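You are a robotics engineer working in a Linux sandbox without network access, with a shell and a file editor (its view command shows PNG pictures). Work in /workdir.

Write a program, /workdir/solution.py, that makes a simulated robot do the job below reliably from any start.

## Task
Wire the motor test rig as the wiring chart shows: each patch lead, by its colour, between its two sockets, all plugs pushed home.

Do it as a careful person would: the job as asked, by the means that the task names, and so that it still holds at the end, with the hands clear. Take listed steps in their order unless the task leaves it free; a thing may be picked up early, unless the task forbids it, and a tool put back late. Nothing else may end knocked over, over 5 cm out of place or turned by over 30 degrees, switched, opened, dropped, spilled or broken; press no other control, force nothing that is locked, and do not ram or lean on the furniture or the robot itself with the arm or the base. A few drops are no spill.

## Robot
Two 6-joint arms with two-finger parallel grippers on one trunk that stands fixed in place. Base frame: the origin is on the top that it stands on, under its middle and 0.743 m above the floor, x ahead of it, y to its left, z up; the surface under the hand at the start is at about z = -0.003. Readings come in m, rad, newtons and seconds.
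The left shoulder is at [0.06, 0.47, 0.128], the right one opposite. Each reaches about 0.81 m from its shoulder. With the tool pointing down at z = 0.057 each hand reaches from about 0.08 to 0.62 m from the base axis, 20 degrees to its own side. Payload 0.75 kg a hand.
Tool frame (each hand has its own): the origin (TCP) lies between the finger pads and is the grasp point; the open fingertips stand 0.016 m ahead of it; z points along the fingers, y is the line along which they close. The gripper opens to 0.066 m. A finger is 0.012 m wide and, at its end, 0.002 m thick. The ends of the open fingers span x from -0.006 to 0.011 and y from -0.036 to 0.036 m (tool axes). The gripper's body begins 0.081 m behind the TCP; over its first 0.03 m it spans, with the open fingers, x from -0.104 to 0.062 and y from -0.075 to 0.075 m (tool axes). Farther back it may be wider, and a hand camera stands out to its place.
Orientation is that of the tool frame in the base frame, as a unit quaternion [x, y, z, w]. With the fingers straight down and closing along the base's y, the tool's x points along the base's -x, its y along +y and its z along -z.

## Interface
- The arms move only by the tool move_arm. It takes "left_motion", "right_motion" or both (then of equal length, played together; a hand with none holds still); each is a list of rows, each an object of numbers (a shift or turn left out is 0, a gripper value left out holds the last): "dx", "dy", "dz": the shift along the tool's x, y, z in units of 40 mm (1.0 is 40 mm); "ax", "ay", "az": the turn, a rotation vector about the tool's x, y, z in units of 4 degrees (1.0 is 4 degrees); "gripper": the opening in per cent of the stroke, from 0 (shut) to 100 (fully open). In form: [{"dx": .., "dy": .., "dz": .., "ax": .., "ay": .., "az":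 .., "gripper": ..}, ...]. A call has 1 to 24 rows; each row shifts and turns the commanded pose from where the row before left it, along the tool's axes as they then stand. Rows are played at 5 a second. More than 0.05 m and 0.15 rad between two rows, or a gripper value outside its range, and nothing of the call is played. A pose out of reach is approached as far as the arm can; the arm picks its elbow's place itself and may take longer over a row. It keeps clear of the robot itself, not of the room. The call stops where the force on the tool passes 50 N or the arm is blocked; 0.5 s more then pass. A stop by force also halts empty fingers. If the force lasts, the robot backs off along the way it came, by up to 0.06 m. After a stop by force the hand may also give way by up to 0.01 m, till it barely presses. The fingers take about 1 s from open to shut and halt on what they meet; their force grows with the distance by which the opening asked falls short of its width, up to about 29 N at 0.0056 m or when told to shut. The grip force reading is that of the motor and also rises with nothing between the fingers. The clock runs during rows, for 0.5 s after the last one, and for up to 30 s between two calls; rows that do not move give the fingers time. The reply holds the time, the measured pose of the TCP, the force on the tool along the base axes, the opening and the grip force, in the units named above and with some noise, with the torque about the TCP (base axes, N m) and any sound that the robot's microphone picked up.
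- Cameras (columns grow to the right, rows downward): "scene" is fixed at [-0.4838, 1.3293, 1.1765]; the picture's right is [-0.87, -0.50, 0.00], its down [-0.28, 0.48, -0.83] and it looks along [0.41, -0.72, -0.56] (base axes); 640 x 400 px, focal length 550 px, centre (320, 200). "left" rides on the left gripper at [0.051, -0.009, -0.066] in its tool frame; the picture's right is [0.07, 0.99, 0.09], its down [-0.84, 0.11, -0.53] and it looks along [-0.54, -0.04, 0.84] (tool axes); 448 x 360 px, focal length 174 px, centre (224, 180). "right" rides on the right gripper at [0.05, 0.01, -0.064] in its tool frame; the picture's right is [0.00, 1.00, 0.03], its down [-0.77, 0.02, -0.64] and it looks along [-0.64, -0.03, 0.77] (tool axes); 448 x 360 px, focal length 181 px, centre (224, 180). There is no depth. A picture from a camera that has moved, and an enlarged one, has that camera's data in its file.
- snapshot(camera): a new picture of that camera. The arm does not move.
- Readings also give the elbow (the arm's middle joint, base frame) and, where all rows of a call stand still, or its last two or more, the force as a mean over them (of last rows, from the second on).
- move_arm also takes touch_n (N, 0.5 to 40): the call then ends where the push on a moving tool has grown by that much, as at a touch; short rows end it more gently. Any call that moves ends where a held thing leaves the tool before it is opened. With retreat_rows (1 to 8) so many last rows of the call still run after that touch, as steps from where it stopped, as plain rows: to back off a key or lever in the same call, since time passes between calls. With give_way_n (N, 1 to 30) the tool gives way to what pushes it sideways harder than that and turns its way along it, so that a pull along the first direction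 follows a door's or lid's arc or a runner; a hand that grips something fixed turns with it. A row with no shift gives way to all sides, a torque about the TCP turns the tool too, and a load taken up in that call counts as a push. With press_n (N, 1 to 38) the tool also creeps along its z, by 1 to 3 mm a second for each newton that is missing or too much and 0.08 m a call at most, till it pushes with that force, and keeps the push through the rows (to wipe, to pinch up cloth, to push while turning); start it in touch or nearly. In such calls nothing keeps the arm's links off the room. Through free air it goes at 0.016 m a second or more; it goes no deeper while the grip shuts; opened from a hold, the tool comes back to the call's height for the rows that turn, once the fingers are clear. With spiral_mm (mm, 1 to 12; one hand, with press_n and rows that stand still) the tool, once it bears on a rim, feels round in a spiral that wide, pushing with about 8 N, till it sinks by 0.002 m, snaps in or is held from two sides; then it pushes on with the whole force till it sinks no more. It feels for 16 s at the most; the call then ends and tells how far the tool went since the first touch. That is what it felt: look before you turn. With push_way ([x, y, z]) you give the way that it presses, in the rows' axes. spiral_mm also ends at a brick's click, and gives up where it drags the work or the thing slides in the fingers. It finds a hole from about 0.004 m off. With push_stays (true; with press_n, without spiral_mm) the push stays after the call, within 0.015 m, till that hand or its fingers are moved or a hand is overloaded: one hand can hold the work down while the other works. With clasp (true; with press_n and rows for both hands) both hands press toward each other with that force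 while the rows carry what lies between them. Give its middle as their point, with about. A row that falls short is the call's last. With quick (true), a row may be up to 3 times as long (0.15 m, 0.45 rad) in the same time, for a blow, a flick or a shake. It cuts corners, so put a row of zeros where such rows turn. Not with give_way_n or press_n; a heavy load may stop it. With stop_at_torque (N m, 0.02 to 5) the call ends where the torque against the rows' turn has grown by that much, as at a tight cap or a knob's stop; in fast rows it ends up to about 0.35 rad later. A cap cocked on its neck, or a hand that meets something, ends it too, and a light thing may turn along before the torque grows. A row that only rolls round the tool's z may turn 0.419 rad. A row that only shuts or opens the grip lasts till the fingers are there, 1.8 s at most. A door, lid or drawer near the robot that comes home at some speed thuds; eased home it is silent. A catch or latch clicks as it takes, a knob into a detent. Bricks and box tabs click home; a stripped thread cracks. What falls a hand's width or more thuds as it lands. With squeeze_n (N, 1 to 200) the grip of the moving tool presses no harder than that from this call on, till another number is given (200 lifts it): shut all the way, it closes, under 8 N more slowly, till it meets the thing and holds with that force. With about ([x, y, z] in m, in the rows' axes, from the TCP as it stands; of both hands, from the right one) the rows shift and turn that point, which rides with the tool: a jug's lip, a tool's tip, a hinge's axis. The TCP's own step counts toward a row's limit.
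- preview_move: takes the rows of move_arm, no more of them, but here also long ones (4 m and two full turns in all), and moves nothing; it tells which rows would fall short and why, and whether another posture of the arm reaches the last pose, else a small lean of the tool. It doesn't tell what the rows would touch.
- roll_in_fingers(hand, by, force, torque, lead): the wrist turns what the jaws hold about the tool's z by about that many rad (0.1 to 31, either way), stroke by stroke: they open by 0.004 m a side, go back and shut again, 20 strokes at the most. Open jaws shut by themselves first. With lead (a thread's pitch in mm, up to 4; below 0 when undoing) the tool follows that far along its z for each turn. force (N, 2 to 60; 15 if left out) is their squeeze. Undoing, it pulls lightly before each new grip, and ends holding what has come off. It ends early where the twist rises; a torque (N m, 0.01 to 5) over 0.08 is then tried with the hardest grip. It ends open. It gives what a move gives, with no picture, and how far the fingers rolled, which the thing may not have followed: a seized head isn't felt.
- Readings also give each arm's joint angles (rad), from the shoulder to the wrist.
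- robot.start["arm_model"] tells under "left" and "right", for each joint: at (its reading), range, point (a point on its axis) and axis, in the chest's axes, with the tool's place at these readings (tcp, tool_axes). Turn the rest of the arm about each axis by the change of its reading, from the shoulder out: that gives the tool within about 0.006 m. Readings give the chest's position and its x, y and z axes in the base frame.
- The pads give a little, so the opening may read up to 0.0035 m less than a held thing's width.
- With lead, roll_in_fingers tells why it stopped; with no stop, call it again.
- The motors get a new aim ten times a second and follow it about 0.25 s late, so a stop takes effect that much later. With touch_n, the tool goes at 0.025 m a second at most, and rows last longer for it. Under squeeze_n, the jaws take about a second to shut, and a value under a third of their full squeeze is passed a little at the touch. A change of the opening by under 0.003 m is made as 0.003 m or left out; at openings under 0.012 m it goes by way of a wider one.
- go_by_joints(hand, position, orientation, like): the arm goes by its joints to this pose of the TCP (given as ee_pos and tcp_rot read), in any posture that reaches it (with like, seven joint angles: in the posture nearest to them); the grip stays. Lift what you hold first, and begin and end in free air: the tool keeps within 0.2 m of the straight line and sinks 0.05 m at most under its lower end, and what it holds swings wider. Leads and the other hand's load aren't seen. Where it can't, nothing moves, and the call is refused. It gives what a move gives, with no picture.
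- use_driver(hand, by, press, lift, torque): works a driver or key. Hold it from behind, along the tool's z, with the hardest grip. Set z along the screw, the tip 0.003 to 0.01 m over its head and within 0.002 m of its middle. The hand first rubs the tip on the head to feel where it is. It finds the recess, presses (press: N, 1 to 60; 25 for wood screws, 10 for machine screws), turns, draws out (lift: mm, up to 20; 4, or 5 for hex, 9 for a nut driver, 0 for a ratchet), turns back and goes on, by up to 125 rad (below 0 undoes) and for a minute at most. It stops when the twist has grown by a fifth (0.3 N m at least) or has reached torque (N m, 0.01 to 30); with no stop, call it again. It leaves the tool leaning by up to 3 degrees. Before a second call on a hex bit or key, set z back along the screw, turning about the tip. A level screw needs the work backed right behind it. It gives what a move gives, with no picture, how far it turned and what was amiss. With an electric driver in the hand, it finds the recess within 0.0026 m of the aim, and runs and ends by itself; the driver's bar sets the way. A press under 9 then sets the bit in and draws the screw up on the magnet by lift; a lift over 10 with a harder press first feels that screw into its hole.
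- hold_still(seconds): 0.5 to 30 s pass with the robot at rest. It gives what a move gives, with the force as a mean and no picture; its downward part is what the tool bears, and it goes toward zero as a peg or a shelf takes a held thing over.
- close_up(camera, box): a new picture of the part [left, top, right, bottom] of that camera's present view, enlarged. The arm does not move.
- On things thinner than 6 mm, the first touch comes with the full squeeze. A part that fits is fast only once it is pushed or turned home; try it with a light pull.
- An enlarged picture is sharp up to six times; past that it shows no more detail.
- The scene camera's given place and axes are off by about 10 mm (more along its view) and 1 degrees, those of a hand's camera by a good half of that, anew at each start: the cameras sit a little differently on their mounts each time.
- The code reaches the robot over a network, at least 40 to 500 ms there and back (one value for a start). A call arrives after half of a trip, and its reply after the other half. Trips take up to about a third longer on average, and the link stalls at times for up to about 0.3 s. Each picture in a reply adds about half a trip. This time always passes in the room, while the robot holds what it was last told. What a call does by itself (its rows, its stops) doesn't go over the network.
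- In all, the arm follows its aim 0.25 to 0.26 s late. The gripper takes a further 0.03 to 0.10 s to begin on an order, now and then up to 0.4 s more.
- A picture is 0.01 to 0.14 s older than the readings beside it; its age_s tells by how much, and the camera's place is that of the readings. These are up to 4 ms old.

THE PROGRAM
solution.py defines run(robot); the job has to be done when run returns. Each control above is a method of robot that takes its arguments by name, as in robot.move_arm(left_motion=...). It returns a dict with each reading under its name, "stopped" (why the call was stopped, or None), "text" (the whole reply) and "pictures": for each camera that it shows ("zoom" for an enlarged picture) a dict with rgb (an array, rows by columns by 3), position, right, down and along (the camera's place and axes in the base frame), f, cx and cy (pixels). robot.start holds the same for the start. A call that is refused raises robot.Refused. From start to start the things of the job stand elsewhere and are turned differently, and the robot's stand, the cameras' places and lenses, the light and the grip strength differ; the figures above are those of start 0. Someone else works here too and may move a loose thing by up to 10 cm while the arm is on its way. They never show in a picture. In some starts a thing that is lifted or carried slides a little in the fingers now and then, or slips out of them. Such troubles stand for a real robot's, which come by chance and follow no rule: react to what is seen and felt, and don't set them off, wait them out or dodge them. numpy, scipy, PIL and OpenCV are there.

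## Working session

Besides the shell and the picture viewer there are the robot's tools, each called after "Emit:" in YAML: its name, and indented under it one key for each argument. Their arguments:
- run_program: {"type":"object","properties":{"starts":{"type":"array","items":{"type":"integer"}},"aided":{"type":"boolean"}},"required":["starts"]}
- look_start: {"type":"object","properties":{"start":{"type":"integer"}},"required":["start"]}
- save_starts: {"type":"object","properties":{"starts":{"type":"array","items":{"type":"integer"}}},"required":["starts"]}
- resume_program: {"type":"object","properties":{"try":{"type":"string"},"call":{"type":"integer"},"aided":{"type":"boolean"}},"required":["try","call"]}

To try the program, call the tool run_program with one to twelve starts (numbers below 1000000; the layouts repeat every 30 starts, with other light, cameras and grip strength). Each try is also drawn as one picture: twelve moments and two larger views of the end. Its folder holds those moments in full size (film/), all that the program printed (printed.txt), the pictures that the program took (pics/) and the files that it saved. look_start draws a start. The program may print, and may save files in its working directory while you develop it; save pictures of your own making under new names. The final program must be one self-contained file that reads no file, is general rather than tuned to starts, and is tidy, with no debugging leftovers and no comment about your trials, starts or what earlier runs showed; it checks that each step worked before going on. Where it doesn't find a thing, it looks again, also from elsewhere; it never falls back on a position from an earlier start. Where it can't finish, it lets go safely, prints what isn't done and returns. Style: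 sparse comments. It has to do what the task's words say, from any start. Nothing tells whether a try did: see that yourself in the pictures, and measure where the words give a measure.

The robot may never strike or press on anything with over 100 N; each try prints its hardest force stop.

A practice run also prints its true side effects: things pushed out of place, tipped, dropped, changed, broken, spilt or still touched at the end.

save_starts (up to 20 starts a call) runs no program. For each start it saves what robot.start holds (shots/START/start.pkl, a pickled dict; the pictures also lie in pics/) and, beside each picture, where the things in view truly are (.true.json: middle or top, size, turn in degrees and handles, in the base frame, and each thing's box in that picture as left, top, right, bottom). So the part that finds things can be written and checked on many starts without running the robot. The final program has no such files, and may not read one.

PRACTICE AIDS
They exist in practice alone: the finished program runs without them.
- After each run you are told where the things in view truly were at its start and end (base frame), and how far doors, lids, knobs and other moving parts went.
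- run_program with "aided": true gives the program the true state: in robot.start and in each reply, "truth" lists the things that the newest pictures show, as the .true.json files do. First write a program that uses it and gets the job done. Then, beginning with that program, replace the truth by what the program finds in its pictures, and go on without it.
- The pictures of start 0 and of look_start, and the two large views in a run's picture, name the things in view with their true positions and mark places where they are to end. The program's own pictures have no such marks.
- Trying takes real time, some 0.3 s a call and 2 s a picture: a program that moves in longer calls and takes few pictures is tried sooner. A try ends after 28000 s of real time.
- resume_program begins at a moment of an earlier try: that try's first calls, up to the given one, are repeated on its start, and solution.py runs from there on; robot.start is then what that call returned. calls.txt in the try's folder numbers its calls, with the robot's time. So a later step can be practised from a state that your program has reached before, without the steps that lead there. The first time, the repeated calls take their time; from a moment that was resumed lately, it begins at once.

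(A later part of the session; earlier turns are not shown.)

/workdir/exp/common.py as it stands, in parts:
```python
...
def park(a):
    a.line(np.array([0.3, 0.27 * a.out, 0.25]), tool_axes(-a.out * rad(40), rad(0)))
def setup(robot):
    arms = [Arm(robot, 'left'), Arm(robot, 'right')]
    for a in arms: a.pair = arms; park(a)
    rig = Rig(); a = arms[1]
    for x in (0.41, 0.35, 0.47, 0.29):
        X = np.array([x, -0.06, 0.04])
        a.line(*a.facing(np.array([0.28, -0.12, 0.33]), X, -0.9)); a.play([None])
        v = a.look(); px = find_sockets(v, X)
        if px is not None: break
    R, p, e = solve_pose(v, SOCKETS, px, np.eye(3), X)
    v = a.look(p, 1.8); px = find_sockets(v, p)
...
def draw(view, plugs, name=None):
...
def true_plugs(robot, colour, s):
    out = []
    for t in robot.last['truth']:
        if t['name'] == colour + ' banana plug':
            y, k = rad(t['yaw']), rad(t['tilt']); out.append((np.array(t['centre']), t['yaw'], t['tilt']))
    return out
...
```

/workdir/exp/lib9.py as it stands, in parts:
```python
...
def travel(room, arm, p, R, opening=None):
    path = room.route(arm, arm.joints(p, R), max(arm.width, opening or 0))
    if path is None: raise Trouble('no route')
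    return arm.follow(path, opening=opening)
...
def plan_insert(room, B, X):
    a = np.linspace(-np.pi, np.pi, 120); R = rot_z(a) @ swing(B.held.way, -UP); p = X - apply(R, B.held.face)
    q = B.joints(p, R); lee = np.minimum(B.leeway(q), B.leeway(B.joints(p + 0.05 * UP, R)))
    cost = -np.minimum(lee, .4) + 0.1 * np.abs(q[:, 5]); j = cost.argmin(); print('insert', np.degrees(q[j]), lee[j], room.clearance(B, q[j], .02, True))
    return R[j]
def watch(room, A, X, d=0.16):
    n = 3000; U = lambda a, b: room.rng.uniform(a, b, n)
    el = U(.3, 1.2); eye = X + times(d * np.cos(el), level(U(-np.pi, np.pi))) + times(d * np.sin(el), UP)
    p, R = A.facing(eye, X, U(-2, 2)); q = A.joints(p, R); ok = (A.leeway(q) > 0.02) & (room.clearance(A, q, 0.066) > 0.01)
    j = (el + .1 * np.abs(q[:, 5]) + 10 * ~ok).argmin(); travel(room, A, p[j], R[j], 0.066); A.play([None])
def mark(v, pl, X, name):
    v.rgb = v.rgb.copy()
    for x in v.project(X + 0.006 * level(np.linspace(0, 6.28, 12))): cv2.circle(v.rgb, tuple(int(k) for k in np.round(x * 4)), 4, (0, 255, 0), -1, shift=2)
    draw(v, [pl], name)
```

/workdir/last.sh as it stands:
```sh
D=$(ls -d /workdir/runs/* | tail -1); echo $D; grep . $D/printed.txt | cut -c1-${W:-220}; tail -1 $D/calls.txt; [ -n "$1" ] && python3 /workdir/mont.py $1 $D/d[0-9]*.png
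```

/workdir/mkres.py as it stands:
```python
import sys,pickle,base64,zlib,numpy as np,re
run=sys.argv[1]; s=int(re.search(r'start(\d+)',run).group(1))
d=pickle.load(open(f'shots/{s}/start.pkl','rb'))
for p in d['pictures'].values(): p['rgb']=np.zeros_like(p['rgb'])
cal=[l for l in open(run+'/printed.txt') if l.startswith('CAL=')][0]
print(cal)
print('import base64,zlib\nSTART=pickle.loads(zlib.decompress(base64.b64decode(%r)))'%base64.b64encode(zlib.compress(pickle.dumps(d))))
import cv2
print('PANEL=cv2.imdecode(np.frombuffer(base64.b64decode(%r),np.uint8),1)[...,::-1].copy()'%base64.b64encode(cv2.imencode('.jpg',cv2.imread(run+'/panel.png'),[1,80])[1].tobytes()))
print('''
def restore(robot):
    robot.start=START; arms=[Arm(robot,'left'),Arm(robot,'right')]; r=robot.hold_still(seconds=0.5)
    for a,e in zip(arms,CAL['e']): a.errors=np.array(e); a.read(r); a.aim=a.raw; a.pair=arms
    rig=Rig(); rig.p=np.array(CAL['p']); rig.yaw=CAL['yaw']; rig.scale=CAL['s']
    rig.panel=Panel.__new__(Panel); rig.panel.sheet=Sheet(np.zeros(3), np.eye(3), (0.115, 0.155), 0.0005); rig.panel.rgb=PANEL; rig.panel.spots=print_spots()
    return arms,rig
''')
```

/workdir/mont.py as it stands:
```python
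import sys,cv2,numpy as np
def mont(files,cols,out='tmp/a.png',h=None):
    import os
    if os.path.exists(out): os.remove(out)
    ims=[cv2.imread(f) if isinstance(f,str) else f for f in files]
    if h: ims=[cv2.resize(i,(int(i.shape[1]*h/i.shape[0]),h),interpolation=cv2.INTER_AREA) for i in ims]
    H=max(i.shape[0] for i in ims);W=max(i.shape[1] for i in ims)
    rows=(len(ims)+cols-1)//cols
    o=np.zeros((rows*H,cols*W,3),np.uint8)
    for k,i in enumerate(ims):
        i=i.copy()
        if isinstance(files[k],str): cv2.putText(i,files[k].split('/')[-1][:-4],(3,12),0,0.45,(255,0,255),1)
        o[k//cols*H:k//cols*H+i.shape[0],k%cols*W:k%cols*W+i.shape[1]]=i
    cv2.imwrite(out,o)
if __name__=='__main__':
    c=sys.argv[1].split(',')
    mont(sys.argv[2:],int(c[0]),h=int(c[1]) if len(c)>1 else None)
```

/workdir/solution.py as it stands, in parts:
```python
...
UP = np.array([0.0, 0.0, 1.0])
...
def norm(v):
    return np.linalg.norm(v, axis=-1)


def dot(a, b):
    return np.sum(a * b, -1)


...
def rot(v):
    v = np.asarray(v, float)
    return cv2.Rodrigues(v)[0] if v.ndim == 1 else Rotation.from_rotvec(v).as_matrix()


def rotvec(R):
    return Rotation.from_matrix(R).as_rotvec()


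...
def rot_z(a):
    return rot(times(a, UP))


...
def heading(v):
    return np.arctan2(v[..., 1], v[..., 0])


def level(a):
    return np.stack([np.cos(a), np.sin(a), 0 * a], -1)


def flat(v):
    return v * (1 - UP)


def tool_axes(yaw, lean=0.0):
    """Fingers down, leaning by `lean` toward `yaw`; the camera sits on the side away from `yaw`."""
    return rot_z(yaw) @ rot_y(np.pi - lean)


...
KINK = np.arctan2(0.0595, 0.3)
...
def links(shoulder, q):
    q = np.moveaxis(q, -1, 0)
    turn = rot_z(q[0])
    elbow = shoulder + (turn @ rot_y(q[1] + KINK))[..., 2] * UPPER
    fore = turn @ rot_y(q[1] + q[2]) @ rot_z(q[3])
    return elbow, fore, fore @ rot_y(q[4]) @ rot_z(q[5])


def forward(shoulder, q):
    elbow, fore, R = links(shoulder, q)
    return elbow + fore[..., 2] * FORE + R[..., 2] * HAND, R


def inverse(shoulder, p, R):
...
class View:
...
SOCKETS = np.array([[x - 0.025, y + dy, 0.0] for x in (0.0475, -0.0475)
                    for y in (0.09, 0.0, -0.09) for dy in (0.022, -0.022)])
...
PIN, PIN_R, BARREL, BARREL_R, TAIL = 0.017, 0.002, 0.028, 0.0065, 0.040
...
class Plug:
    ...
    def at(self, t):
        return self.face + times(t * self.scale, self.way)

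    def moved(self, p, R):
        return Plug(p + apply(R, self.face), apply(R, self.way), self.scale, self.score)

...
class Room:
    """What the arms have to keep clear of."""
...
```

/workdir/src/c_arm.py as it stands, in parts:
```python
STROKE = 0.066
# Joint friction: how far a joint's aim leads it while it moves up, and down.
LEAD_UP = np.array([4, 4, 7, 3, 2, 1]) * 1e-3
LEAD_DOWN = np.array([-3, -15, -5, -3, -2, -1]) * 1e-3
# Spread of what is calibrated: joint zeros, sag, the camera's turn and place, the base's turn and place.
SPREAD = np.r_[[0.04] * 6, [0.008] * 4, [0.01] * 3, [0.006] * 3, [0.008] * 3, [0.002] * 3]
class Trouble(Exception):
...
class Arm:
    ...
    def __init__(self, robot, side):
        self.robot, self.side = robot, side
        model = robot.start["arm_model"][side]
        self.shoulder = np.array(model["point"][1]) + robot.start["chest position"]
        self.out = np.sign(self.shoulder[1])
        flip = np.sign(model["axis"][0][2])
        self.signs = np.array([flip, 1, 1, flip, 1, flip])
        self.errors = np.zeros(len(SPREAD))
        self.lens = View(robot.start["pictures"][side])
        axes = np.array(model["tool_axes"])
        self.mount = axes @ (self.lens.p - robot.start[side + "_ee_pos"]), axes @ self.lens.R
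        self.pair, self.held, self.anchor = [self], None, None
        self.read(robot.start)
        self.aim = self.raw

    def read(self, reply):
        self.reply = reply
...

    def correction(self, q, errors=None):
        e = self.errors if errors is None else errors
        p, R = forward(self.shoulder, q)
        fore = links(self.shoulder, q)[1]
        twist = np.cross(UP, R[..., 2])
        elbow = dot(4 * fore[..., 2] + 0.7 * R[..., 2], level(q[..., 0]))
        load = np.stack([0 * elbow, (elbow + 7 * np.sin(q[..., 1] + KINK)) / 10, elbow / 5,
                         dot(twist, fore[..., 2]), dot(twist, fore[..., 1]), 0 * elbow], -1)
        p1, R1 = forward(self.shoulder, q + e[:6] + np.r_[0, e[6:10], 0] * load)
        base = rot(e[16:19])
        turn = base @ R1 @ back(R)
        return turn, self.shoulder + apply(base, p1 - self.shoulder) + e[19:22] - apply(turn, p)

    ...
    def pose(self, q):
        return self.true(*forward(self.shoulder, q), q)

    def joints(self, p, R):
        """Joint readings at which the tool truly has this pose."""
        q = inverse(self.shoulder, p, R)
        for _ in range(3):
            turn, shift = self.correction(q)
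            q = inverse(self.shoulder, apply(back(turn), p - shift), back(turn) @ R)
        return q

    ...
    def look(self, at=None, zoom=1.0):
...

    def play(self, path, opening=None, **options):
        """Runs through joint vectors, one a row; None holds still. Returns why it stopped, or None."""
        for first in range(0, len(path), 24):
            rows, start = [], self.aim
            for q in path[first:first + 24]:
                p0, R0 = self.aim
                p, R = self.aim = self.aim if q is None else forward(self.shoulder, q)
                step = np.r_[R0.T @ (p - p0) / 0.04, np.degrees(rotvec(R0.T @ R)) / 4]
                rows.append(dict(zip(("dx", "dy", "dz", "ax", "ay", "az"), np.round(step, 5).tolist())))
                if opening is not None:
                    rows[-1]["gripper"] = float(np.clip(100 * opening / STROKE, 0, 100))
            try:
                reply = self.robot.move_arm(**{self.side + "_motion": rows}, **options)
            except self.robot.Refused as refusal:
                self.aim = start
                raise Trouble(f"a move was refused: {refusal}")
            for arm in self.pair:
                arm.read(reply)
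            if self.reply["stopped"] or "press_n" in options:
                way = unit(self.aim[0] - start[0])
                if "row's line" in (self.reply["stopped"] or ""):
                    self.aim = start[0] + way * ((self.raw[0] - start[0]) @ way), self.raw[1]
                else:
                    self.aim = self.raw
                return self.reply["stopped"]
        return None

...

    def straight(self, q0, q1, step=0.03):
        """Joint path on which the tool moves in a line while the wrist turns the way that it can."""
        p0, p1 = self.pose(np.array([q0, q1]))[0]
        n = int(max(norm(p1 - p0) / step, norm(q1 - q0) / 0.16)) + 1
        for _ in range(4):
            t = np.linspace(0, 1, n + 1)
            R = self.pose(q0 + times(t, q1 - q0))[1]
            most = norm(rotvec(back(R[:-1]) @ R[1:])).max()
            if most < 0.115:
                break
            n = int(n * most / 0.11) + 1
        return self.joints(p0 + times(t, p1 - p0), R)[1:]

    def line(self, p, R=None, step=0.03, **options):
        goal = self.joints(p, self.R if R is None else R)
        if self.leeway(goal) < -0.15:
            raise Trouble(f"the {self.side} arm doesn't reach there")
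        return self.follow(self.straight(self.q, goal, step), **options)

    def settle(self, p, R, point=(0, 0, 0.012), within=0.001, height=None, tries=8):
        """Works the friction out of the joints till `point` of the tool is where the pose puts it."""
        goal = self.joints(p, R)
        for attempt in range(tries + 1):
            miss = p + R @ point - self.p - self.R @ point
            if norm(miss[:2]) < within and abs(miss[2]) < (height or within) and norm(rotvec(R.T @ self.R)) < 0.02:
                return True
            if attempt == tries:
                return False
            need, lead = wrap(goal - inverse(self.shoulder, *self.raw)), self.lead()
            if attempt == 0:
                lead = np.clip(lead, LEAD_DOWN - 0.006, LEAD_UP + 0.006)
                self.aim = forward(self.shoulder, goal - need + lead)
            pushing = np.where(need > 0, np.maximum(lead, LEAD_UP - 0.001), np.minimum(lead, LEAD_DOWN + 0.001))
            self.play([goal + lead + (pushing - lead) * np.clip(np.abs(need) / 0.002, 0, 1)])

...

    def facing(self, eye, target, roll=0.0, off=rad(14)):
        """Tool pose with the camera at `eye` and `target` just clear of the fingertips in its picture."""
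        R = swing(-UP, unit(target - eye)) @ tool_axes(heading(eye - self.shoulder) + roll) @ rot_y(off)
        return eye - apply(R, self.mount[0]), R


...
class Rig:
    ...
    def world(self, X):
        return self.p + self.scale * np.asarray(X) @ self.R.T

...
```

```bash
cd /workdir && python3 - <<'E'
s=open('src/c_arm.py').read()
a=s.index('# Joint friction'); b=s.index('# Spread of')
s=s[:a]+'''# The joints' springs (N m/rad), and how far they sag under the arm's weight and stick by friction (rad).
STIFFNESS = np.array([43, 265, 227, 78, 37, 10.4])
SAG = np.array([0, 24, 12, 10, 10, 0]) / 1000
STICK, LOADED_STICK = np.array([[3.5, 4, 6, 2, 1.5, 5], [0, 9, 0, 0, 0, 0]]) / 1000
'''+s[b:]
a=s.index('    def correction'); b=s.index('        base = rot(e[16:19])')
s=s[:a]+'''    def load(self, q):
        """The weight's torque on each joint, as a share of the most that it gets."""
        _, fore, R = links(self.shoulder, q)
        twist = np.cross(UP, R[..., 2])
        elbow = dot(4 * fore[..., 2] + 0.7 * R[..., 2], level(q[..., 0]))
        return np.stack([0 * elbow, (elbow + 7 * np.sin(q[..., 1] + KINK)) / 10, elbow / 5,
                         dot(twist, fore[..., 2]), dot(twist, fore[..., 1]), 0 * elbow], -1)

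    def correction(self, q, errors=None):
        e = self.errors if errors is None else errors
        p, R = forward(self.shoulder, q)
        p1, R1 = forward(self.shoulder, q + e[:6] + np.r_[0, e[6:10], 0] * self.load(q))
'''+s[b:]
a=s.index('    def play'); b=s.index('    def straight')
s=s[:a]+'''    def call(self, control, **arguments):
        try:
            reply = getattr(self.robot, control)(**arguments)
        except self.robot.Refused as refusal:
            raise Trouble(f"a move was refused: {refusal}")
        for arm in self.pair:
            arm.read(reply)
        return reply["stopped"]

    def renew_aim(self):
        """Rows are relative, so the aim that they count from is set anew from time to time."""
        p, R = forward(self.shoulder, self.q - SAG * self.load(self.q))
        self.call("go_by_joints", hand=self.side, position=p.tolist(), orientation=Rotation.from_matrix(R).as_quat().tolist(),
                  like=np.insert(self.q * self.signs, 2, 0).tolist())
        self.aim = p, R

    def play(self, aims, opening=None, **options):
        """Gives the joints these aims, one a row, and a moment to come to rest. Returns why it stopped, or None."""
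        poses = [self.aim]
        for q in aims:
            (p0, R0), (p, R) = poses[-1], forward(self.shoulder, q)
            turn = rotvec(R0.T @ R)
            n = int(max(norm(p - p0) / 0.048, norm(turn) / 0.145)) + 1
            poses += [(p0 + (p - p0) * k / n, R0 @ rot(turn * k / n)) for k in range(1, n + 1)]
        poses.append(poses[-1])
        for first in range(1, len(poses), 24):
            rows, part = [], poses[first:first + 24]
            for (p0, R0), (p, R) in zip(poses[first - 1:], part):
                step = np.r_[R0.T @ (p - p0) / 0.04, np.degrees(rotvec(R0.T @ R)) / 4]
                rows.append(dict(zip(("dx", "dy", "dz", "ax", "ay", "az"), np.round(step, 5).tolist())))
                if opening is not None:
                    rows[-1]["gripper"] = float(np.clip(100 * opening / STROKE, 0, 100))
            if self.call("move_arm", **{self.side + "_motion": rows}, **options):
                self.aim = self.raw
                return self.reply["stopped"]
            self.aim = part[-1]
        return None

    def ahead(self, q, drag):
        """The aims that bring the joints to q; drag is 1 for a joint on its way up, -1 on its way down."""
        load = self.load(q)
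        return q - SAG * load + drag * (STICK + LOADED_STICK * np.abs(load))

    def follow(self, path, **options):
        aims = []
        for last, q in zip([self.q, *path], path):
            self.drag = np.clip(self.drag + (q - last) / 0.003, -1, 1)
            aims.append(self.ahead(q, self.drag))
        return self.play(aims, **options)

'''+s[b:]
a=s.index('    def settle'); b=s.index('    def facing')
s=s[:a]+'''    def levers(self, point):
        """How `point` of the tool moves with each joint."""
        p, R = self.pose(self.q + np.eye(7, 6) * 1e-5)
        X = p + R @ point
        return (X[:6] - X[6]).T / 1e-5

    def settle(self, p, R, point=(0, 0, 0.012), within=0.001, height=None, tries=14):
        """Brings `point` of the tool to where the pose puts it; the wrist, which sticks least, does the last of it."""
        goal, extra = self.joints(p, R), np.zeros(6)
        height = height or within
        for attempt in range(tries + 1):
            miss = p + R @ point - self.p - self.R @ point
            if norm(flat(miss)) < within and abs(miss[2]) < height and norm(rotvec(R.T @ self.R)) < 0.035:
                return True
            if attempt == tries:
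                return False
            now, levers = inverse(self.shoulder, *self.raw), self.levers(point)
            need = goal - now
            moving = np.abs(need) > (0.006, 0.012, 0.018, 0, 0, 0)
            moving[1] |= abs(miss[2]) > 0.8 * height
            step = need * moving
            free = moving * np.array([1, 1, 1, 1, 1, 0])
            rows = slice(3 if moving[1] else 2)
            lever = levers[rows] * free
            step += lever.T @ np.linalg.solve(lever @ lever.T + 1e-3 * np.eye(len(lever)), (miss - levers @ step)[rows])
            self.drag = np.clip(step / 0.002, -1, 1)
            self.play([self.ahead(now + step, 0.8 * self.drag) + extra * moving])
            short = now + step - inverse(self.shoulder, *self.raw)
            extra = np.clip(extra + moving * short * (0.4, 0.8, 0.4, 0.25, 0.25, 0.25), -0.02, 0.02)

    def push(self, point, force, shift=0.0):
        """Makes `point` of the tool bear with this force on what it touches, after a further shift."""
        levers = self.levers(point)
        q = self.joints(self.p + shift, self.R)
        return self.play([self.ahead(q, 0) + levers.T @ force / STIFFNESS])

    def grip(self, opening, **options):
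        self.play([], opening=opening, **options)

'''+s[b:]
s=s.replace("        self.aim = self.raw\n\n    def read","        self.aim, self.drag = self.raw, np.zeros(6)\n\n    def read")
open('src/c_arm.py','w').write(s)
s=open('mkres.py').read()
s=s.replace("a.pair=arms\n","a.pair=arms; a.renew_aim()\n")
open('mkres.py','w').write(s)
for f in ('exp/common.py','exp/lib9.py'):
    s=open(f).read().replace('play([None])','play([])').replace("a.pair = arms; park(a)","a.pair = arms; a.renew_aim(); park(a)"); open(f,'w').write(s)
E
cat > exp/e13.py <<'E'
def main(robot):
    (A, B), rig = restore(robot); s = rig.scale; room = Room([A, B], rig); c = 'yellow'
    B.held = Plug([0.0086, 0.0002, 0.0297], [0.327, 0.0, 0.9447], s)
    X = rig.world(SOCKETS[0]); R = plan_insert(room, B, X); tip = B.held.at(PIN); p = X - R @ tip
    np.set_printoptions(precision=2)
    def both(tag, pic=True):
        pl = B.held.moved(B.p, B.R); print(tag, 'tip-X', 1000 * (pl.at(PIN) - X), np.degrees(pl.way[:2]), 'F', B.force, B.width, B.reply['stopped'], [l for l in B.reply['text'].split('\n') if not l.startswith(('left', 'right', 'chest', 'time'))])
        if pic: mark(B.look(X, 3), pl, X, tag); mark(A.look(X + UP * .015, 4), pl, X, tag)
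    for k in range(10):
        B.line(p + UP * 0.03, R); B.line(p + UP * 0.006, R, step=0.005); n = robot.n; both('line', 0); ok = B.settle(p + UP * 0.003, R, tip, 0.0006, 0.0015); both('settle %d %d' % (ok, robot.n - n), 0)
    both('above'); print('call', robot.n)
    B.line(B.p - UP * 0.008, step=0.002); both('hop')
    if B.held.moved(B.p, B.R).at(PIN)[2] < X[2] - 0.0015:
        for F in (8, 12, 16, 20, 24, 28, 32, 36, 40, 40):
            B.push(tip, -F * UP); both('push %d' % F, F in (20, 40))
E
cat src/*.py exp/common.py exp/lib9.py exp/e13.py > solution.py; python3 mkres.py runs/011_start11 >> solution.py
```

```text
(no output)
```

Emit:
resume_program:
  try: "runs/015_start11"
  call: 120

```text
start 11: the program ran to its end; ended at 272 s after 102 calls; force stops 0; side effects: rig yellow lead b is still touched; rig yellow lead is still touched; picture: runs/021_start11/film.png
truly, at the start (base frame, m): red patch lead middle [0.469, -0.402, -0.001]; red banana plug middle [0.416, -0.371, 0.001], turned 25.0 degrees; red banana plug middle [0.373, -0.335, 0.002], turned 54.0 degrees; yellow patch lead middle [0.189, 0.143, -0.003]; yellow banana plug middle [0.136, 0.06, 0.0], turned -22.0 degrees; yellow banana plug middle [0.173, 0.047, 0.0], turned -20.0 degrees; green patch lead middle [0.533, -0.371, -0.003]; green banana plug middle [0.467, -0.315, 0.0], turned 30.0 degrees; green banana plug middle [0.472, -0.286, 0.0], turned 43.0 degrees; white patch lead middle [0.438, 0.248, -0.003]; white banana plug middle [0.452, 0.188, 0.0], turned 25.0 degrees; white banana plug middle [0.405, 0.155, 0.0], turned -5.0 degrees; blue patch lead middle [0.289, 0.183, -0.003]; blue banana plug middle [0.308, 0.101, 0.0], turned 50.0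 degrees; blue banana plug middle [0.357, 0.099, 0.0], turned 30.0 degrees; black patch lead middle [0.18, -0.291, -0.003]
truly, at the end (base frame, m): red patch lead middle [0.469, -0.402, -0.001]; red banana plug middle [0.416, -0.371, 0.001], turned 25.0 degrees; red banana plug middle [0.373, -0.335, 0.002], turned 54.0 degrees; yellow patch lead middle [0.36, 0.05, 0.034]; yellow banana plug middle [0.234, 0.027, 0.001], turned 110.0 degrees; yellow banana plug middle [0.397, 0.012, 0.059], turned 28.0 degrees; green patch lead middle [0.533, -0.371, -0.003]; green banana plug middle [0.467, -0.315, 0.0], turned 30.0 degrees; green banana plug middle [0.472, -0.286, 0.0], turned 43.0 degrees; white patch lead middle [0.438, 0.248, -0.003]; white banana plug middle [0.452, 0.188, 0.0], turned 25.0 degrees; white banana plug middle [0.405, 0.155, 0.0], turned -5.0 degrees; blue patch lead middle [0.289, 0.183, -0.003]; blue banana plug middle [0.308, 0.101, 0.0], turned 50.0 degrees; blue banana plug middle [0.357, 0.099, 0.0], turned 30.0 degrees; black patch lead middle [0.18, -0.291, -0.003]
```

```bash
cd /workdir && sh last.sh 4,300
```

```text
/workdir/runs/021_start11
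insert [55.3622 37.3941 66.2596 -0.4873 56.3497  0.1348] 0.49877259827097276 0.0033297555213185497
line tip-X [ 2.15 -1.02  7.49] [-0.07  0.02] F [1.1 1.4 3.8] 0.0115 None []
settle 1 3 tip-X [-0.    0.43  2.8 ] [-0.85  0.08] F [ -7.3 -10.3   0.1] 0.0115 None []
line tip-X [2.11 0.42 8.19] [0.26 0.06] F [ 8.7 11.3  0.8] 0.0115 None []
settle 1 4 tip-X [-0.08 -0.35  2.59] [-0.35  0.01] F [-7.  -9.5  0. ] 0.0115 None []
line tip-X [ 1.08 -0.33  3.8 ] [-0.17 -0.33] F [2.7 3.  3.8] 0.0115 None []
settle 1 5 tip-X [0.01 0.56 2.09] [-0.33  0.13] F [ 7.6  9.5 -0.7] 0.0115 None []
line tip-X [ 0.91 -1.76  2.9 ] [ 0.12 -0.26] F [-4.  -5.7  1.5] 0.0115 None []
settle 1 1 tip-X [-0.03  0.15  3.39] [-0.16  0.22] F [-0.5  1.   0.1] 0.0115 None []
line tip-X [1.51 0.65 5.69] [0.12 0.1 ] F [1.4 0.8 3.6] 0.0115 None []
settle 1 9 tip-X [-0.49 -0.23  1.79] [-0.35  0.01] F [ 0.5  0.6 -1. ] 0.0115 None []
line tip-X [1.36 0.09 7.  ] [0.42 0.23] F [1.7 1.2 2.7] 0.0115 None []
settle 1 13 tip-X [ 0.11 -0.19  2.79] [0.13 0.15] F [ 7.9 11.1 -0.4] 0.0115 None []
line tip-X [0.57 1.01 6.39] [-0.08  0.03] F [1.2 1.1 3.7] 0.0115 None []
settle 1 5 tip-X [ 0.5  -0.11  2.2 ] [-0.17 -0.33] F [-3.2 -5.7 -1.1] 0.0115 None []
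line tip-X [0.4  0.13 5.8 ] [ 0.05 -0.07] F [1.1 2.7 2.7] 0.0115 None []
settle 0 14 tip-X [ 0.69 -0.35  1.5 ] [-0.04 -0.14] F [ 6.3  8.8 -1.2] 0.0115 None []
line tip-X [1.58 0.56 7.  ] [ 0.19 -0.03] F [1.5 0.6 4.1] 0.0115 None []
settle 1 3 tip-X [-0.35  0.41  1.71] [-0.32 -0.44] F [6.2 8.6 0.9] 0.0115 None []
line tip-X [0.09 0.15 7.6 ] [0.09 0.18] F [2.  0.8 3. ] 0.0115 None []
settle 1 1 tip-X [ 0.47 -0.13  4.  ] [ 0.09 -0.02] F [-3.4 -4.8  0.8] 0.0115 None []
above tip-X [ 0.47 -0.13  4.  ] [ 0.09 -0.02] F [-3.4 -4.8  0.8] 0.0115 None []
call 83
hop tip-X [-0.58 -0.34 -3.69] [-0.08 -0.25] F [ 0.1 -2.   4.9] 0.0115 None []
push 8 tip-X [-1.2  -0.25 -5.19] [-0.   -0.37] F [3.8 5.1 3.1] 0.0115 None []
push 12 tip-X [-1.29 -0.89 -5.69] [-0.1  -0.52] F [3.1 4.6 7.8] 0.0113 None []
push 16 tip-X [-2.52 -2.44 -7.57] [-0.39 -0.94] F [ 6.4 10.  13.6] 0.0113 None []
push 20 tip-X [-2.53 -2.44 -7.57] [-0.39 -0.94] F [ 1.6  4.7 14.3] 0.0113 None []
push 24 tip-X [-2.53 -2.44 -7.67] [-0.39 -0.94] F [ 2.3  4.7 15.9] 0.0113 None []
push 28 tip-X [-2.53 -2.44 -7.67] [-0.39 -0.94] F [ 2.2  3.2 17.7] 0.0113 None []
push 32 tip-X [-2.62 -2.4  -7.77] [-0.49 -0.88] F [ 6.1  9.4 23.5] 0.0113 None []
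push 36 tip-X [-2.72 -2.36 -7.96] [-0.51 -0.87] F [ 3.2  4.7 24.3] 0.0113 None []
push 40 tip-X [ -4.16  -4.14 -11.34] [-1.02 -1.41] F [ 3.5  5.8 26.3] 0.0113 None []
push 40 tip-X [ -4.82  -5.07 -11.92] [-1.22 -1.7 ] F [ 6.7  8.9 27.9] 0.0112 None []
222 271.4 s close_up
```

View /workdir/tmp/a.png

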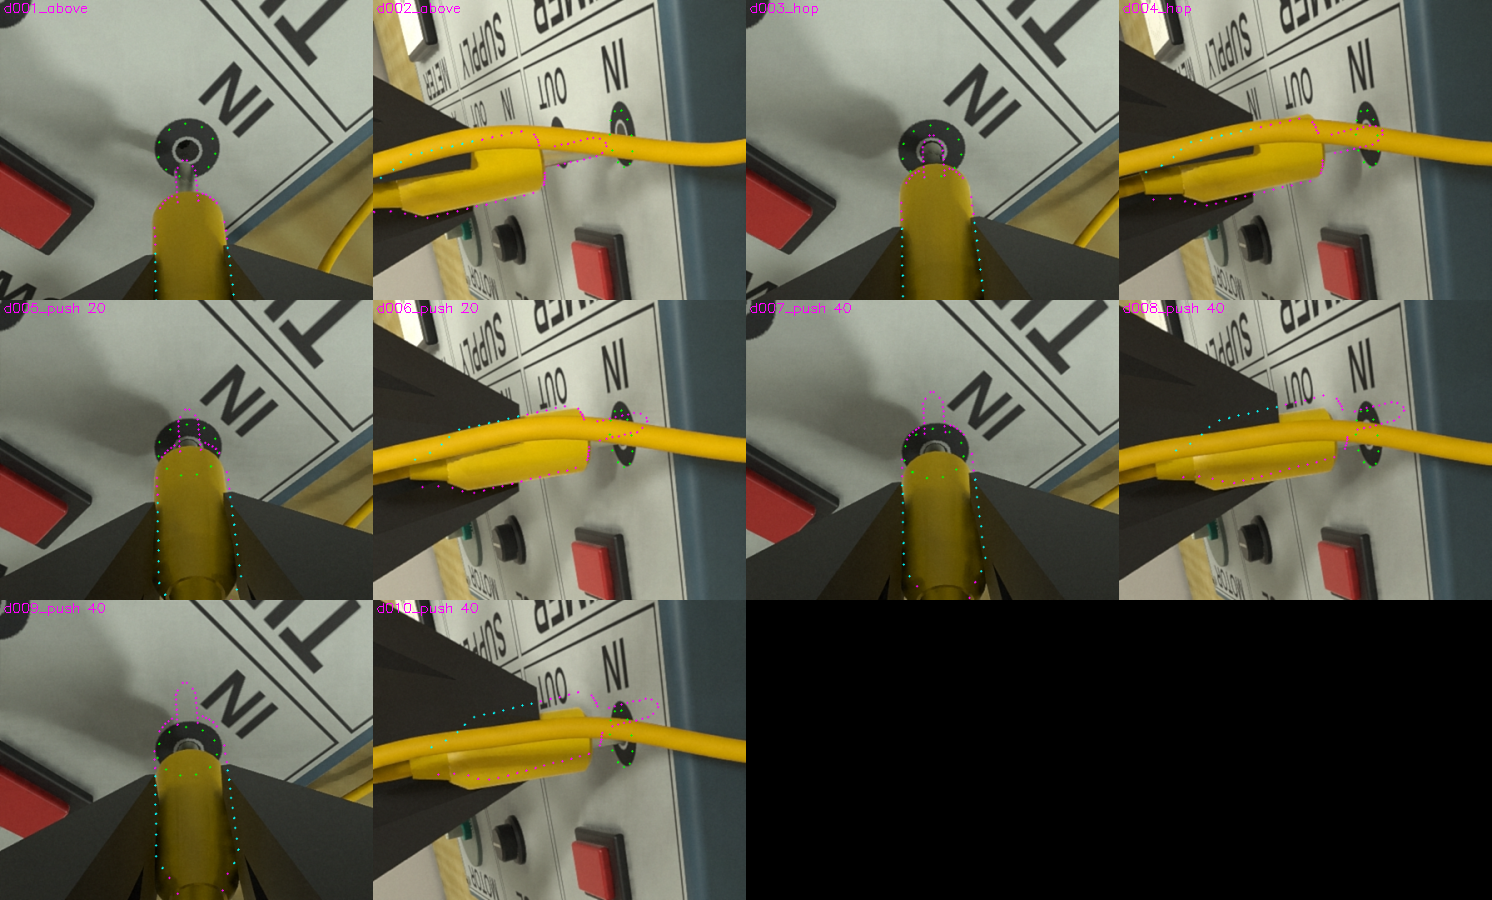

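```bash
cd /workdir && cat > exp/e14.py <<'E'
def main(robot):
    (A, B), rig = restore(robot); s = rig.scale; room = Room([A, B], rig); c = 'yellow'
    B.held = Plug([0.0086, 0.0002, 0.0297], [0.327, 0.0, 0.9447], s)
    X = rig.world(SOCKETS[0]); R = plan_insert(room, B, X); tip = B.held.at(PIN); p = X - R @ tip
    np.set_printoptions(precision=1); Rr = rot_z(heading(X - B.shoulder))
    def both(tag, pic=True):
        pl = B.held.moved(B.p, B.R); r = B.reply
        v = A.look(X + UP * .015, 5)
        print(tag, 'tip-X', 1000 * (pl.at(PIN) - X) @ Rr, np.degrees(pl.way @ Rr)[:2], 'F', B.force @ Rr, 'lead', 1000 * (inverse(B.shoulder, *B.aim) - inverse(B.shoulder, *B.raw) + SAG * B.load(B.q)), r['stopped'], [l for l in r['text'].split('\n') if not l.startswith(('left', 'right', 'chest', 'time'))], [((1000 * (a - X) @ Rr).round(1).tolist(), k) for a, b, k in true_plugs(robot, c, s) if a[2] > .03])
        if pic: mark(v, pl, X, tag)
    B.line(p + UP * 0.01, R); B.settle(p + UP * 0.003, R, tip, 0.0006, 0.0015)
    B.line(B.p - UP * 0.008, step=0.002); both('hop'); print('call', robot.n)
    if B.held.moved(B.p, B.R).at(PIN)[2] < X[2] - 0.0015:
        g = B.held.at(-0.018); side = np.zeros(3)
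        for F in list(range(4, 42, 2)):
            side += 0.6 * flat(X - B.p - B.R @ g)
            q = B.joints(flat(p) + UP * B.p[2] + side, R)
            B.play([B.ahead(q, np.array([0, 1, 0, 0, 0, 0])) + B.levers(tip).T @ (-F * UP) / STIFFNESS]); both('push %d' % F, F % 6 == 4); print('     side', 1000 * side @ Rr)
E
cat src/*.py exp/common.py exp/lib9.py exp/e14.py > solution.py; python3 mkres.py runs/011_start11 >> solution.py
```

```text
(no output)
```

Emit:
resume_program:
  try: "runs/021_start11"
  call: 203
  aided: true

```text
start 11: the program ran to its end; ended at 293 s after 47 calls; force stops 0; side effects: rig yellow lead b is still touched; rig yellow lead is still touched; picture: runs/022_start11/film.png
truly, at the start (base frame, m): red patch lead middle [0.469, -0.402, -0.001]; red banana plug middle [0.416, -0.371, 0.001], turned 25.0 degrees; red banana plug middle [0.373, -0.335, 0.002], turned 54.0 degrees; yellow patch lead middle [0.189, 0.143, -0.003]; yellow banana plug middle [0.136, 0.06, 0.0], turned -22.0 degrees; yellow banana plug middle [0.173, 0.047, 0.0], turned -20.0 degrees; green patch lead middle [0.533, -0.371, -0.003]; green banana plug middle [0.467, -0.315, 0.0], turned 30.0 degrees; green banana plug middle [0.472, -0.286, 0.0], turned 43.0 degrees; white patch lead middle [0.438, 0.248, -0.003]; white banana plug middle [0.452, 0.188, 0.0], turned 25.0 degrees; white banana plug middle [0.405, 0.155, 0.0], turned -5.0 degrees; blue patch lead middle [0.289, 0.183, -0.003]; blue banana plug middle [0.308, 0.101, 0.0], turned 50.0 degrees; blue banana plug middle [0.357, 0.099, 0.0], turned 30.0 degrees; black patch lead middle [0.18, -0.291, -0.003]
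truly, at the end (base frame, m): red patch lead middle [0.469, -0.402, -0.001]; red banana plug middle [0.416, -0.371, 0.001], turned 25.0 degrees; red banana plug middle [0.373, -0.335, 0.002], turned 54.0 degrees; yellow patch lead middle [0.36, 0.055, 0.031]; yellow banana plug middle [0.234, 0.027, 0.001], turned 110.0 degrees; yellow banana plug middle [0.398, 0.013, 0.05], turned 16.0 degrees; green patch lead middle [0.533, -0.371, -0.003]; green banana plug middle [0.467, -0.315, 0.0], turned 30.0 degrees; green banana plug middle [0.472, -0.286, 0.0], turned 43.0 degrees; white patch lead middle [0.438, 0.248, -0.003]; white banana plug middle [0.452, 0.188, 0.0], turned 25.0 degrees; white banana plug middle [0.405, 0.155, 0.0], turned -5.0 degrees; blue patch lead middle [0.289, 0.183, -0.003]; blue banana plug middle [0.308, 0.101, 0.0], turned 50.0 degrees; blue banana plug middle [0.357, 0.099, 0.001], turned 30.0 degrees; black patch lead middle [0.18, -0.291, -0.003]
```

```bash
cd /workdir && sh last.sh 4,300 | tr -s ' '
```

```text
/workdir/runs/022_start11
insert [55.3622 37.3941 66.2596 -0.4873 56.3497 0.1348] 0.49877259827097276 0.0033297555213185497
hop tip-X [-0.6 0.4 -4.3] [-0.3 -0.1] F [-0.2 0.5 6.3] lead [ 0. 17.1 4.1 0.8 -5.2 1.2] None [] [([2.2, 1.2, 24.5], 1)]
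call 9
push 4 tip-X [-0.3 0.5 -4.8] [-0.3 0.1] F [-4.2 0.2 4.3] lead [-0.1 17.8 12. -3.3 -0.6 4.4] None [] [([2.2, 1.2, 23.5], 1)]
 side [ 0.2 -0.3 0. ]
push 6 tip-X [-0.5 0.4 -6.5] [-0.3 0.1] F [ 4.4 -0.9 8.4] lead [-0.5 22.3 11. -3.2 7. 4. ] None [] [([2.2, 1.2, 21.5], 1)]
 side [ 0.3 -0.5 0. ]
push 8 tip-X [-0.8 0.5 -9.6] [-0.6 -0. ] F [ 0.4 -1.2 6.9] lead [-1.9 23.2 16.8 -0.6 6.4 2.4] None [] [([2.2, 1.2, 18.5], 1)]
 side [ 0.4 -0.8 0. ]
push 10 tip-X [ -0.8 0.4 -11.1] [-0.5 -0. ] F [ 4.6 1.1 11.3] lead [-2.2 31.5 17.9 -0.5 9.7 2.2] None [] [([2.2, 1.2, 17.5], 1)]
 side [ 0.7 -1.1 0. ]
push 12 tip-X [ -0.7 0.3 -11.6] [-0.4 -0. ] F [-0.2 0.6 14.4] lead [-2.4 38.4 19.9 -0.3 13.1 1.9] None [] [([2.2, 1.2, 16.5], 1)]
 side [ 1. -1.3 0. ]
push 14 tip-X [ -0.7 0.5 -12.3] [-0.5 0.1] F [-4.5 0.3 15. ] lead [-2.3 42.1 24.1 -2.3 14.3 2.9] None [] [([2.2, 1.2, 16.5], 1)]
 side [ 1.2 -1.5 0. ]
push 16 tip-X [ -0.7 0.5 -12.3] [-0.5 0.1] F [ 3.9 1. 16.3] lead [-2.8 48.1 26.8 -2.1 16.5 4.3] None [] [([2.2, 1.2, 16.5], 1)]
 side [ 1.5 -1.8 0. ]
push 18 tip-X [ -0.8 0.5 -12.4] [-0.7 0.1] F [-2.3 0.3 17.9] lead [-3.3 52. 31. -1.9 17.4 3.7] None [] [([2.2, 1.2, 16.5], 1)]
 side [ 1.7 -2. 0. ]
push 20 tip-X [ -0.7 0.6 -12.8] [-0.6 0.1] F [ 3.7 0. 18.8] lead [-3.9 57.5 30.8 -1.6 23.8 -0. ] None [] [([2.2, 1.2, 15.5], 1)]
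 side [ 2. -2.3 0. ]
push 22 tip-X [ -0.8 0.8 -13.2] [-0.6 0.1] F [11.8 0.3 23.1] lead [-4.8 63.3 31.8 -1.2 28.4 -1.1] None [] [([2.2, 1.2, 15.5], 1)]
 side [ 2.2 -2.6 0. ]
push 24 tip-X [ -1. 0.6 -14.4] [-0.8 0.1] F [ 0.7 0.1 21.7] lead [-5.2 65.4 37.1 -1. 27.9 -0.7] None [] [([2.2, 1.2, 13.5], 2)]
 side [ 2.4 -3. 0. ]
push 26 tip-X [ -1. 0.5 -17.1] [-1.1 0. ] F [-2.1 0.7 22.6] lead [-6. 65.2 44.4 0.1 26. 0.1] None ['heard: snap'] [([2.2, 1.2, 11.5], 1)]
 side [ 2.7 -3.3 0. ]
push 28 tip-X [ -1. 0.5 -17.2] [-1.1 0. ] F [10.8 0.3 31.3] lead [-6.5 72.7 50.8 0.4 22.1 -2.4] None [] [([2.2, 1.2, 11.5], 1)]
 side [ 2.9 -3.6 0. ]
push 30 tip-X [ -0.9 0.7 -17.4] [-1.1 0.2] F [ 7.6 1. 30. ] lead [-6.5 77.4 53.1 -1.6 26. -2.4] None [] [([2.2, 1.2, 11.5], 1)]
 side [ 3.1 -3.9 0. ]
push 32 tip-X [ -0.8 0.7 -17.4] [-1.1 0.2] F [10.4 0.8 32.8] lead [-7.2 82.2 56.2 -1.5 29. -3.4] None [] [([2.2, 1.2, 11.5], 1)]
 side [ 3.2 -4.3 0. ]
push 34 tip-X [ -1.2 1. -18.8] [-1. 0.2] F [16. 1.2 34.9] lead [-8.1 88.8 50.2 -1.8 41.3 -2.3] None [] [([2.2, 1.2, 11.5], 1)]
 side [ 3.3 -4.6 0. ]
push 36 tip-X [ -1.2 1. -18.9] [-1.1 0.2] F [ 4.3 1.5 33. ] lead [-9.4 94.5 56. -0.5 39.2 -6.1] None [] [([2.2, 1.2, 11.5], 1)]
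 side [ 3.7 -5.2 0. ]
push 38 tip-X [ -1.2 1. -19. ] [-1. 0.2] F [ 1.1 0.9 34.1] lead [-10. 101.9 53. -1.2 47. -6.8] None [] [([2.2, 1.2, 11.5], 1)]
 side [ 4. -5.7 0. ]
push 40 tip-X [ -3.2 0.7 -24.7] [-1.9 0.1] F [-4.4 1.1 32.6] lead [-10.6 96.9 57. -1.1 44.4 -2.6] None [] [([2.2, 1.2, 11.5], 1)]
 side [ 4.4 -6.3 0. ]
250 292.5 s close_up
```

View /workdir/tmp/a.png

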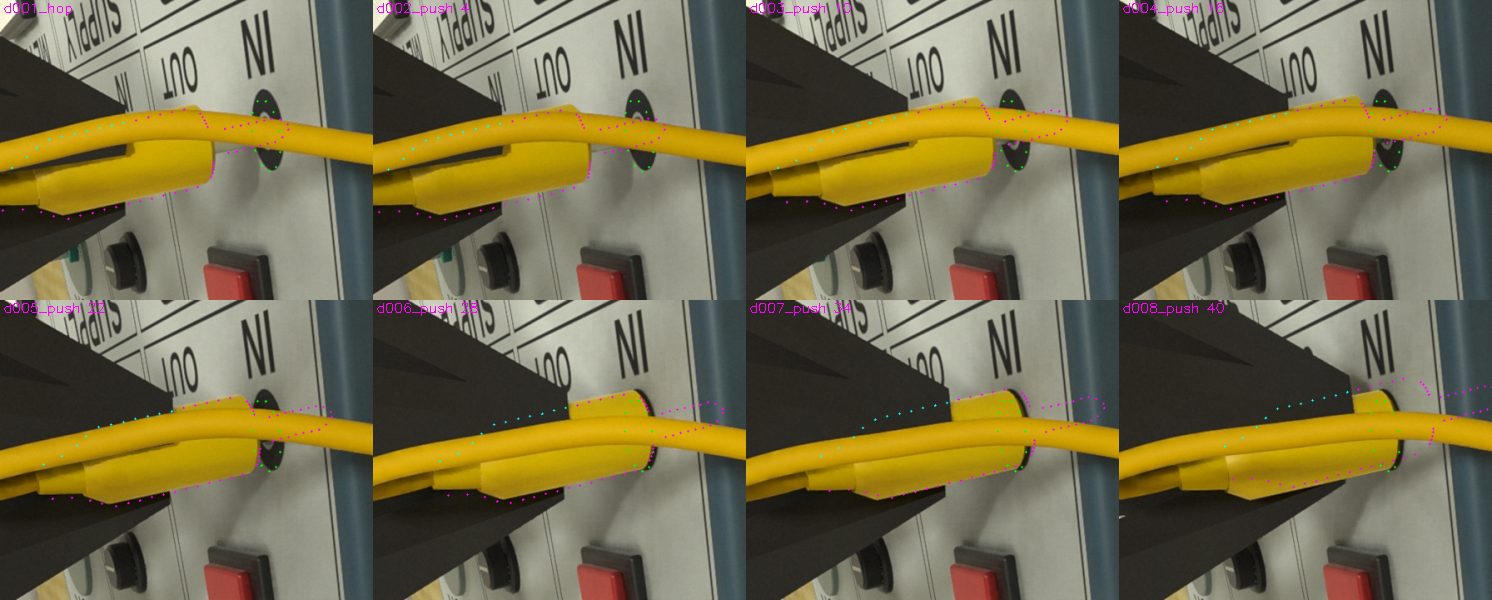

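```bash
cd /workdir && cat > exp/e15.py <<'E'
def main(robot):
    (A, B), rig = restore(robot); s = rig.scale; room = Room([A, B], rig); c = 'yellow'
    B.held = Plug([0.0086, 0.0002, 0.0297], [0.327, 0.0, 0.9447], s)
    X = rig.world(SOCKETS[0]); R = plan_insert(room, B, X); tip = B.held.at(PIN); p = B.p.copy(); R = B.R
    np.set_printoptions(precision=1); Rr = rot_z(heading(X - B.shoulder))
    def both(tag, pic=True):
        pl = B.held.moved(B.p, B.R); r = B.reply
        v = A.look(X + UP * .025, 4)
        print(tag, 'tip-X', 1000 * (pl.at(PIN) - X) @ Rr, np.degrees(pl.way @ Rr)[:2], 'F', B.force @ Rr, 'w', B.width, r['stopped'], [l for l in r['text'].split('\n') if not l.startswith(('left', 'right', 'chest', 'time'))], [((1000 * (a - X) @ Rr).round(1).tolist(), k) for a, b, k in true_plugs(robot, c, s) if a[2] > .03])
        if pic: mark(v, pl, X, tag)
    both('relaxed'); B.grip(0.02); both('open'); B.line(B.p + UP * 0.022, step=0.004); B.settle(p + UP * 0.022, R); both('up'); B.grip(0); both('shut'); p = B.p.copy()
    for F in list(range(4, 50, 4)):
        q = B.joints(flat(p) + UP * B.p[2], R)
        B.play([B.ahead(q, np.array([0, 1, 0, 0, 0, 0])) + B.levers(tip).T @ (-F * UP) / STIFFNESS]); both('push %d' % F, F % 20 == 4)
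    B.line(B.p); B.grip(0.022); B.line(B.p + UP * 0.02, step=0.005); both('up'); B.held = None
    B.line(B.p - 0.08 * B.R[:, 2], step=0.01, opening=0.04); travel(room, B, np.array([0.3, -0.25, 0.2]), tool_axes(0.7, 0.3))
    draw(A.look(), [], 'end'); draw(B.look(X, 2), [], 'end'); draw(View(robot.snapshot(camera='scene')['pictures']['scene']), [], 'end'); print(true_plugs(robot, c, s), X, robot.last.keys())
E
cat src/*.py exp/common.py exp/lib9.py exp/e15.py > solution.py; python3 mkres.py runs/011_start11 >> solution.py
```

```text
(no output)
```

Emit:
resume_program:
  try: "runs/022_start11"
  call: 226
  aided: true

```text
start 11: the program ran to its end; ended at 315 s after 45 calls; force stops 0; side effects: none; picture: runs/023_start11/film.png
truly, at the start (base frame, m): red patch lead middle [0.469, -0.402, -0.001]; red banana plug middle [0.416, -0.371, 0.001], turned 25.0 degrees; red banana plug middle [0.373, -0.335, 0.002], turned 54.0 degrees; yellow patch lead middle [0.189, 0.143, -0.003]; yellow banana plug middle [0.136, 0.06, 0.0], turned -22.0 degrees; yellow banana plug middle [0.173, 0.047, 0.0], turned -20.0 degrees; green patch lead middle [0.533, -0.371, -0.003]; green banana plug middle [0.467, -0.315, 0.0], turned 30.0 degrees; green banana plug middle [0.472, -0.286, 0.0], turned 43.0 degrees; white patch lead middle [0.438, 0.248, -0.003]; white banana plug middle [0.452, 0.188, 0.0], turned 25.0 degrees; white banana plug middle [0.405, 0.155, 0.0], turned -5.0 degrees; blue patch lead middle [0.289, 0.183, -0.003]; blue banana plug middle [0.308, 0.101, 0.0], turned 50.0 degrees; blue banana plug middle [0.357, 0.099, 0.0], turned 30.0 degrees; black patch lead middle [0.18, -0.291, -0.003]
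truly, at the end (base frame, m): red patch lead middle [0.469, -0.402, -0.001]; red banana plug middle [0.416, -0.371, 0.001], turned 25.0 degrees; red banana plug middle [0.373, -0.335, 0.002], turned 54.0 degrees; yellow patch lead middle [0.358, 0.058, 0.036]; yellow banana plug middle [0.234, 0.03, 0.001], turned 113.0 degrees; yellow banana plug middle [0.398, 0.013, 0.054], turned 15.0 degrees; green patch lead middle [0.533, -0.371, -0.003]; green banana plug middle [0.467, -0.315, 0.0], turned 30.0 degrees; green banana plug middle [0.472, -0.286, 0.0], turned 43.0 degrees; white patch lead middle [0.438, 0.248, -0.003]; white banana plug middle [0.452, 0.188, 0.0], turned 25.0 degrees; white banana plug middle [0.405, 0.155, 0.0], turned -5.0 degrees; blue patch lead middle [0.289, 0.183, -0.003]; blue banana plug middle [0.308, 0.101, 0.0], turned 50.0 degrees; blue banana plug middle [0.357, 0.099, 0.001], turned 30.0 degrees; black patch lead middle [0.18, -0.291, -0.003]
```

```bash
cd /workdir && sh last.sh 4,280 | tr -s ' '
```

```text
/workdir/runs/023_start11
insert [55.3622 37.3941 66.2596 -0.4873 56.3497 0.1348] 0.49877259827097276 0.0033297555213185497
relaxed tip-X [ -0.8 0.6 -12.4] [-0.5 0.1] F [-4.4 -0.5 0.5] w 0.0113 None [] [([2.2, 1.2, 16.5], 1)]
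open tip-X [ -1.4 0.5 -12.5] [-0.7 0.1] F [-6.5 -1. -2.4] w 0.0203 None [] [([2.2, 1.2, 16.5], 1)]
up tip-X [0.1 0.9 9.1] [0. 0.2] F [16.8 -0.3 -0.9] w 0.0203 None [] [([2.2, 1.2, 16.5], 1)]
shut tip-X [-0.2 0.7 9.1] [0. 0.2] F [10. -0.3 -0.5] w 0.0063 None [] [([2.2, 1.2, 16.5], 1)]
push 4 tip-X [-0.2 0.7 8.9] [-0.2 -0.1] F [-9.5 -1.1 5.5] w 0.0063 None [] [([2.2, 1.2, 16.5], 1)]
push 8 tip-X [-0.3 0.7 8.9] [-0.4 -0.1] F [-6.4 -0.2 8.6] w 0.0063 None [] [([2.2, 1.2, 16.5], 1)]
push 12 tip-X [-0.6 0.7 8.8] [-0.6 -0. ] F [-3.1 0.5 11.8] w 0.0063 None [] [([2.2, 1.2, 16.5], 1)]
push 16 tip-X [-0.9 0.8 8.7] [-0.6 -0. ] F [11.7 0.2 18.6] w 0.0063 None [] [([2.2, 1.2, 15.5], 1)]
push 20 tip-X [-1.3 0.9 8.4] [-0.7 -0. ] F [-2.8 0.2 17.2] w 0.0063 None [] [([2.2, 1.2, 15.5], 2)]
push 24 tip-X [-1.4 1. 8.4] [-0.7 -0. ] F [ 8.3 -0.5 22.2] w 0.0063 None [] [([2.2, 1.2, 15.5], 2)]
push 28 tip-X [-2. 0.9 8.1] [-1. -0.] F [-7.9 -0.3 21.8] w 0.0063 None [] [([2.2, 1.2, 15.5], 2)]
push 32 tip-X [-2. 0.9 8. ] [-1.1 0.1] F [-7.4 -1. 23.9] w 0.0063 None [] [([2.2, 1.2, 15.5], 2)]
push 36 tip-X [-2. 0.9 7.9] [-1.1 0.1] F [-3.2 0.7 29.5] w 0.0063 None [] [([2.2, 1.2, 15.5], 2)]
push 40 tip-X [-2. 0.9 7.9] [-1. 0.1] F [ 9.3 -0.5 33.5] w 0.0063 None [] [([2.2, 1.2, 15.5], 2)]
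push 44 tip-X [-2. 0.8 8. ] [-1.1 0.1] F [10.9 -0.5 35.8] w 0.0063 None [] [([2.2, 1.2, 15.5], 2)]
push 48 tip-X [-2. 0.8 7.9] [-1.1 0.1] F [17.9 0.3 40.7] w 0.0063 None [] [([2.2, 1.2, 15.5], 2)]
up tip-X [-1. 0.9 26.7] [-0.8 0.3] F [-0.4 -0.1 -4.8] w 0.0223 None [] [([2.2, 1.2, 15.5], 1)]
[(array([0.2, 0. , 0. ]), 113.0, 90), (array([0.4, 0. , 0.1]), 15.0, 0)] [0.4 0. 0. ] dict_keys(['stopped', 'text', 'taken', 'truth', 'pictures'])
271 314.7 s snapshot
```

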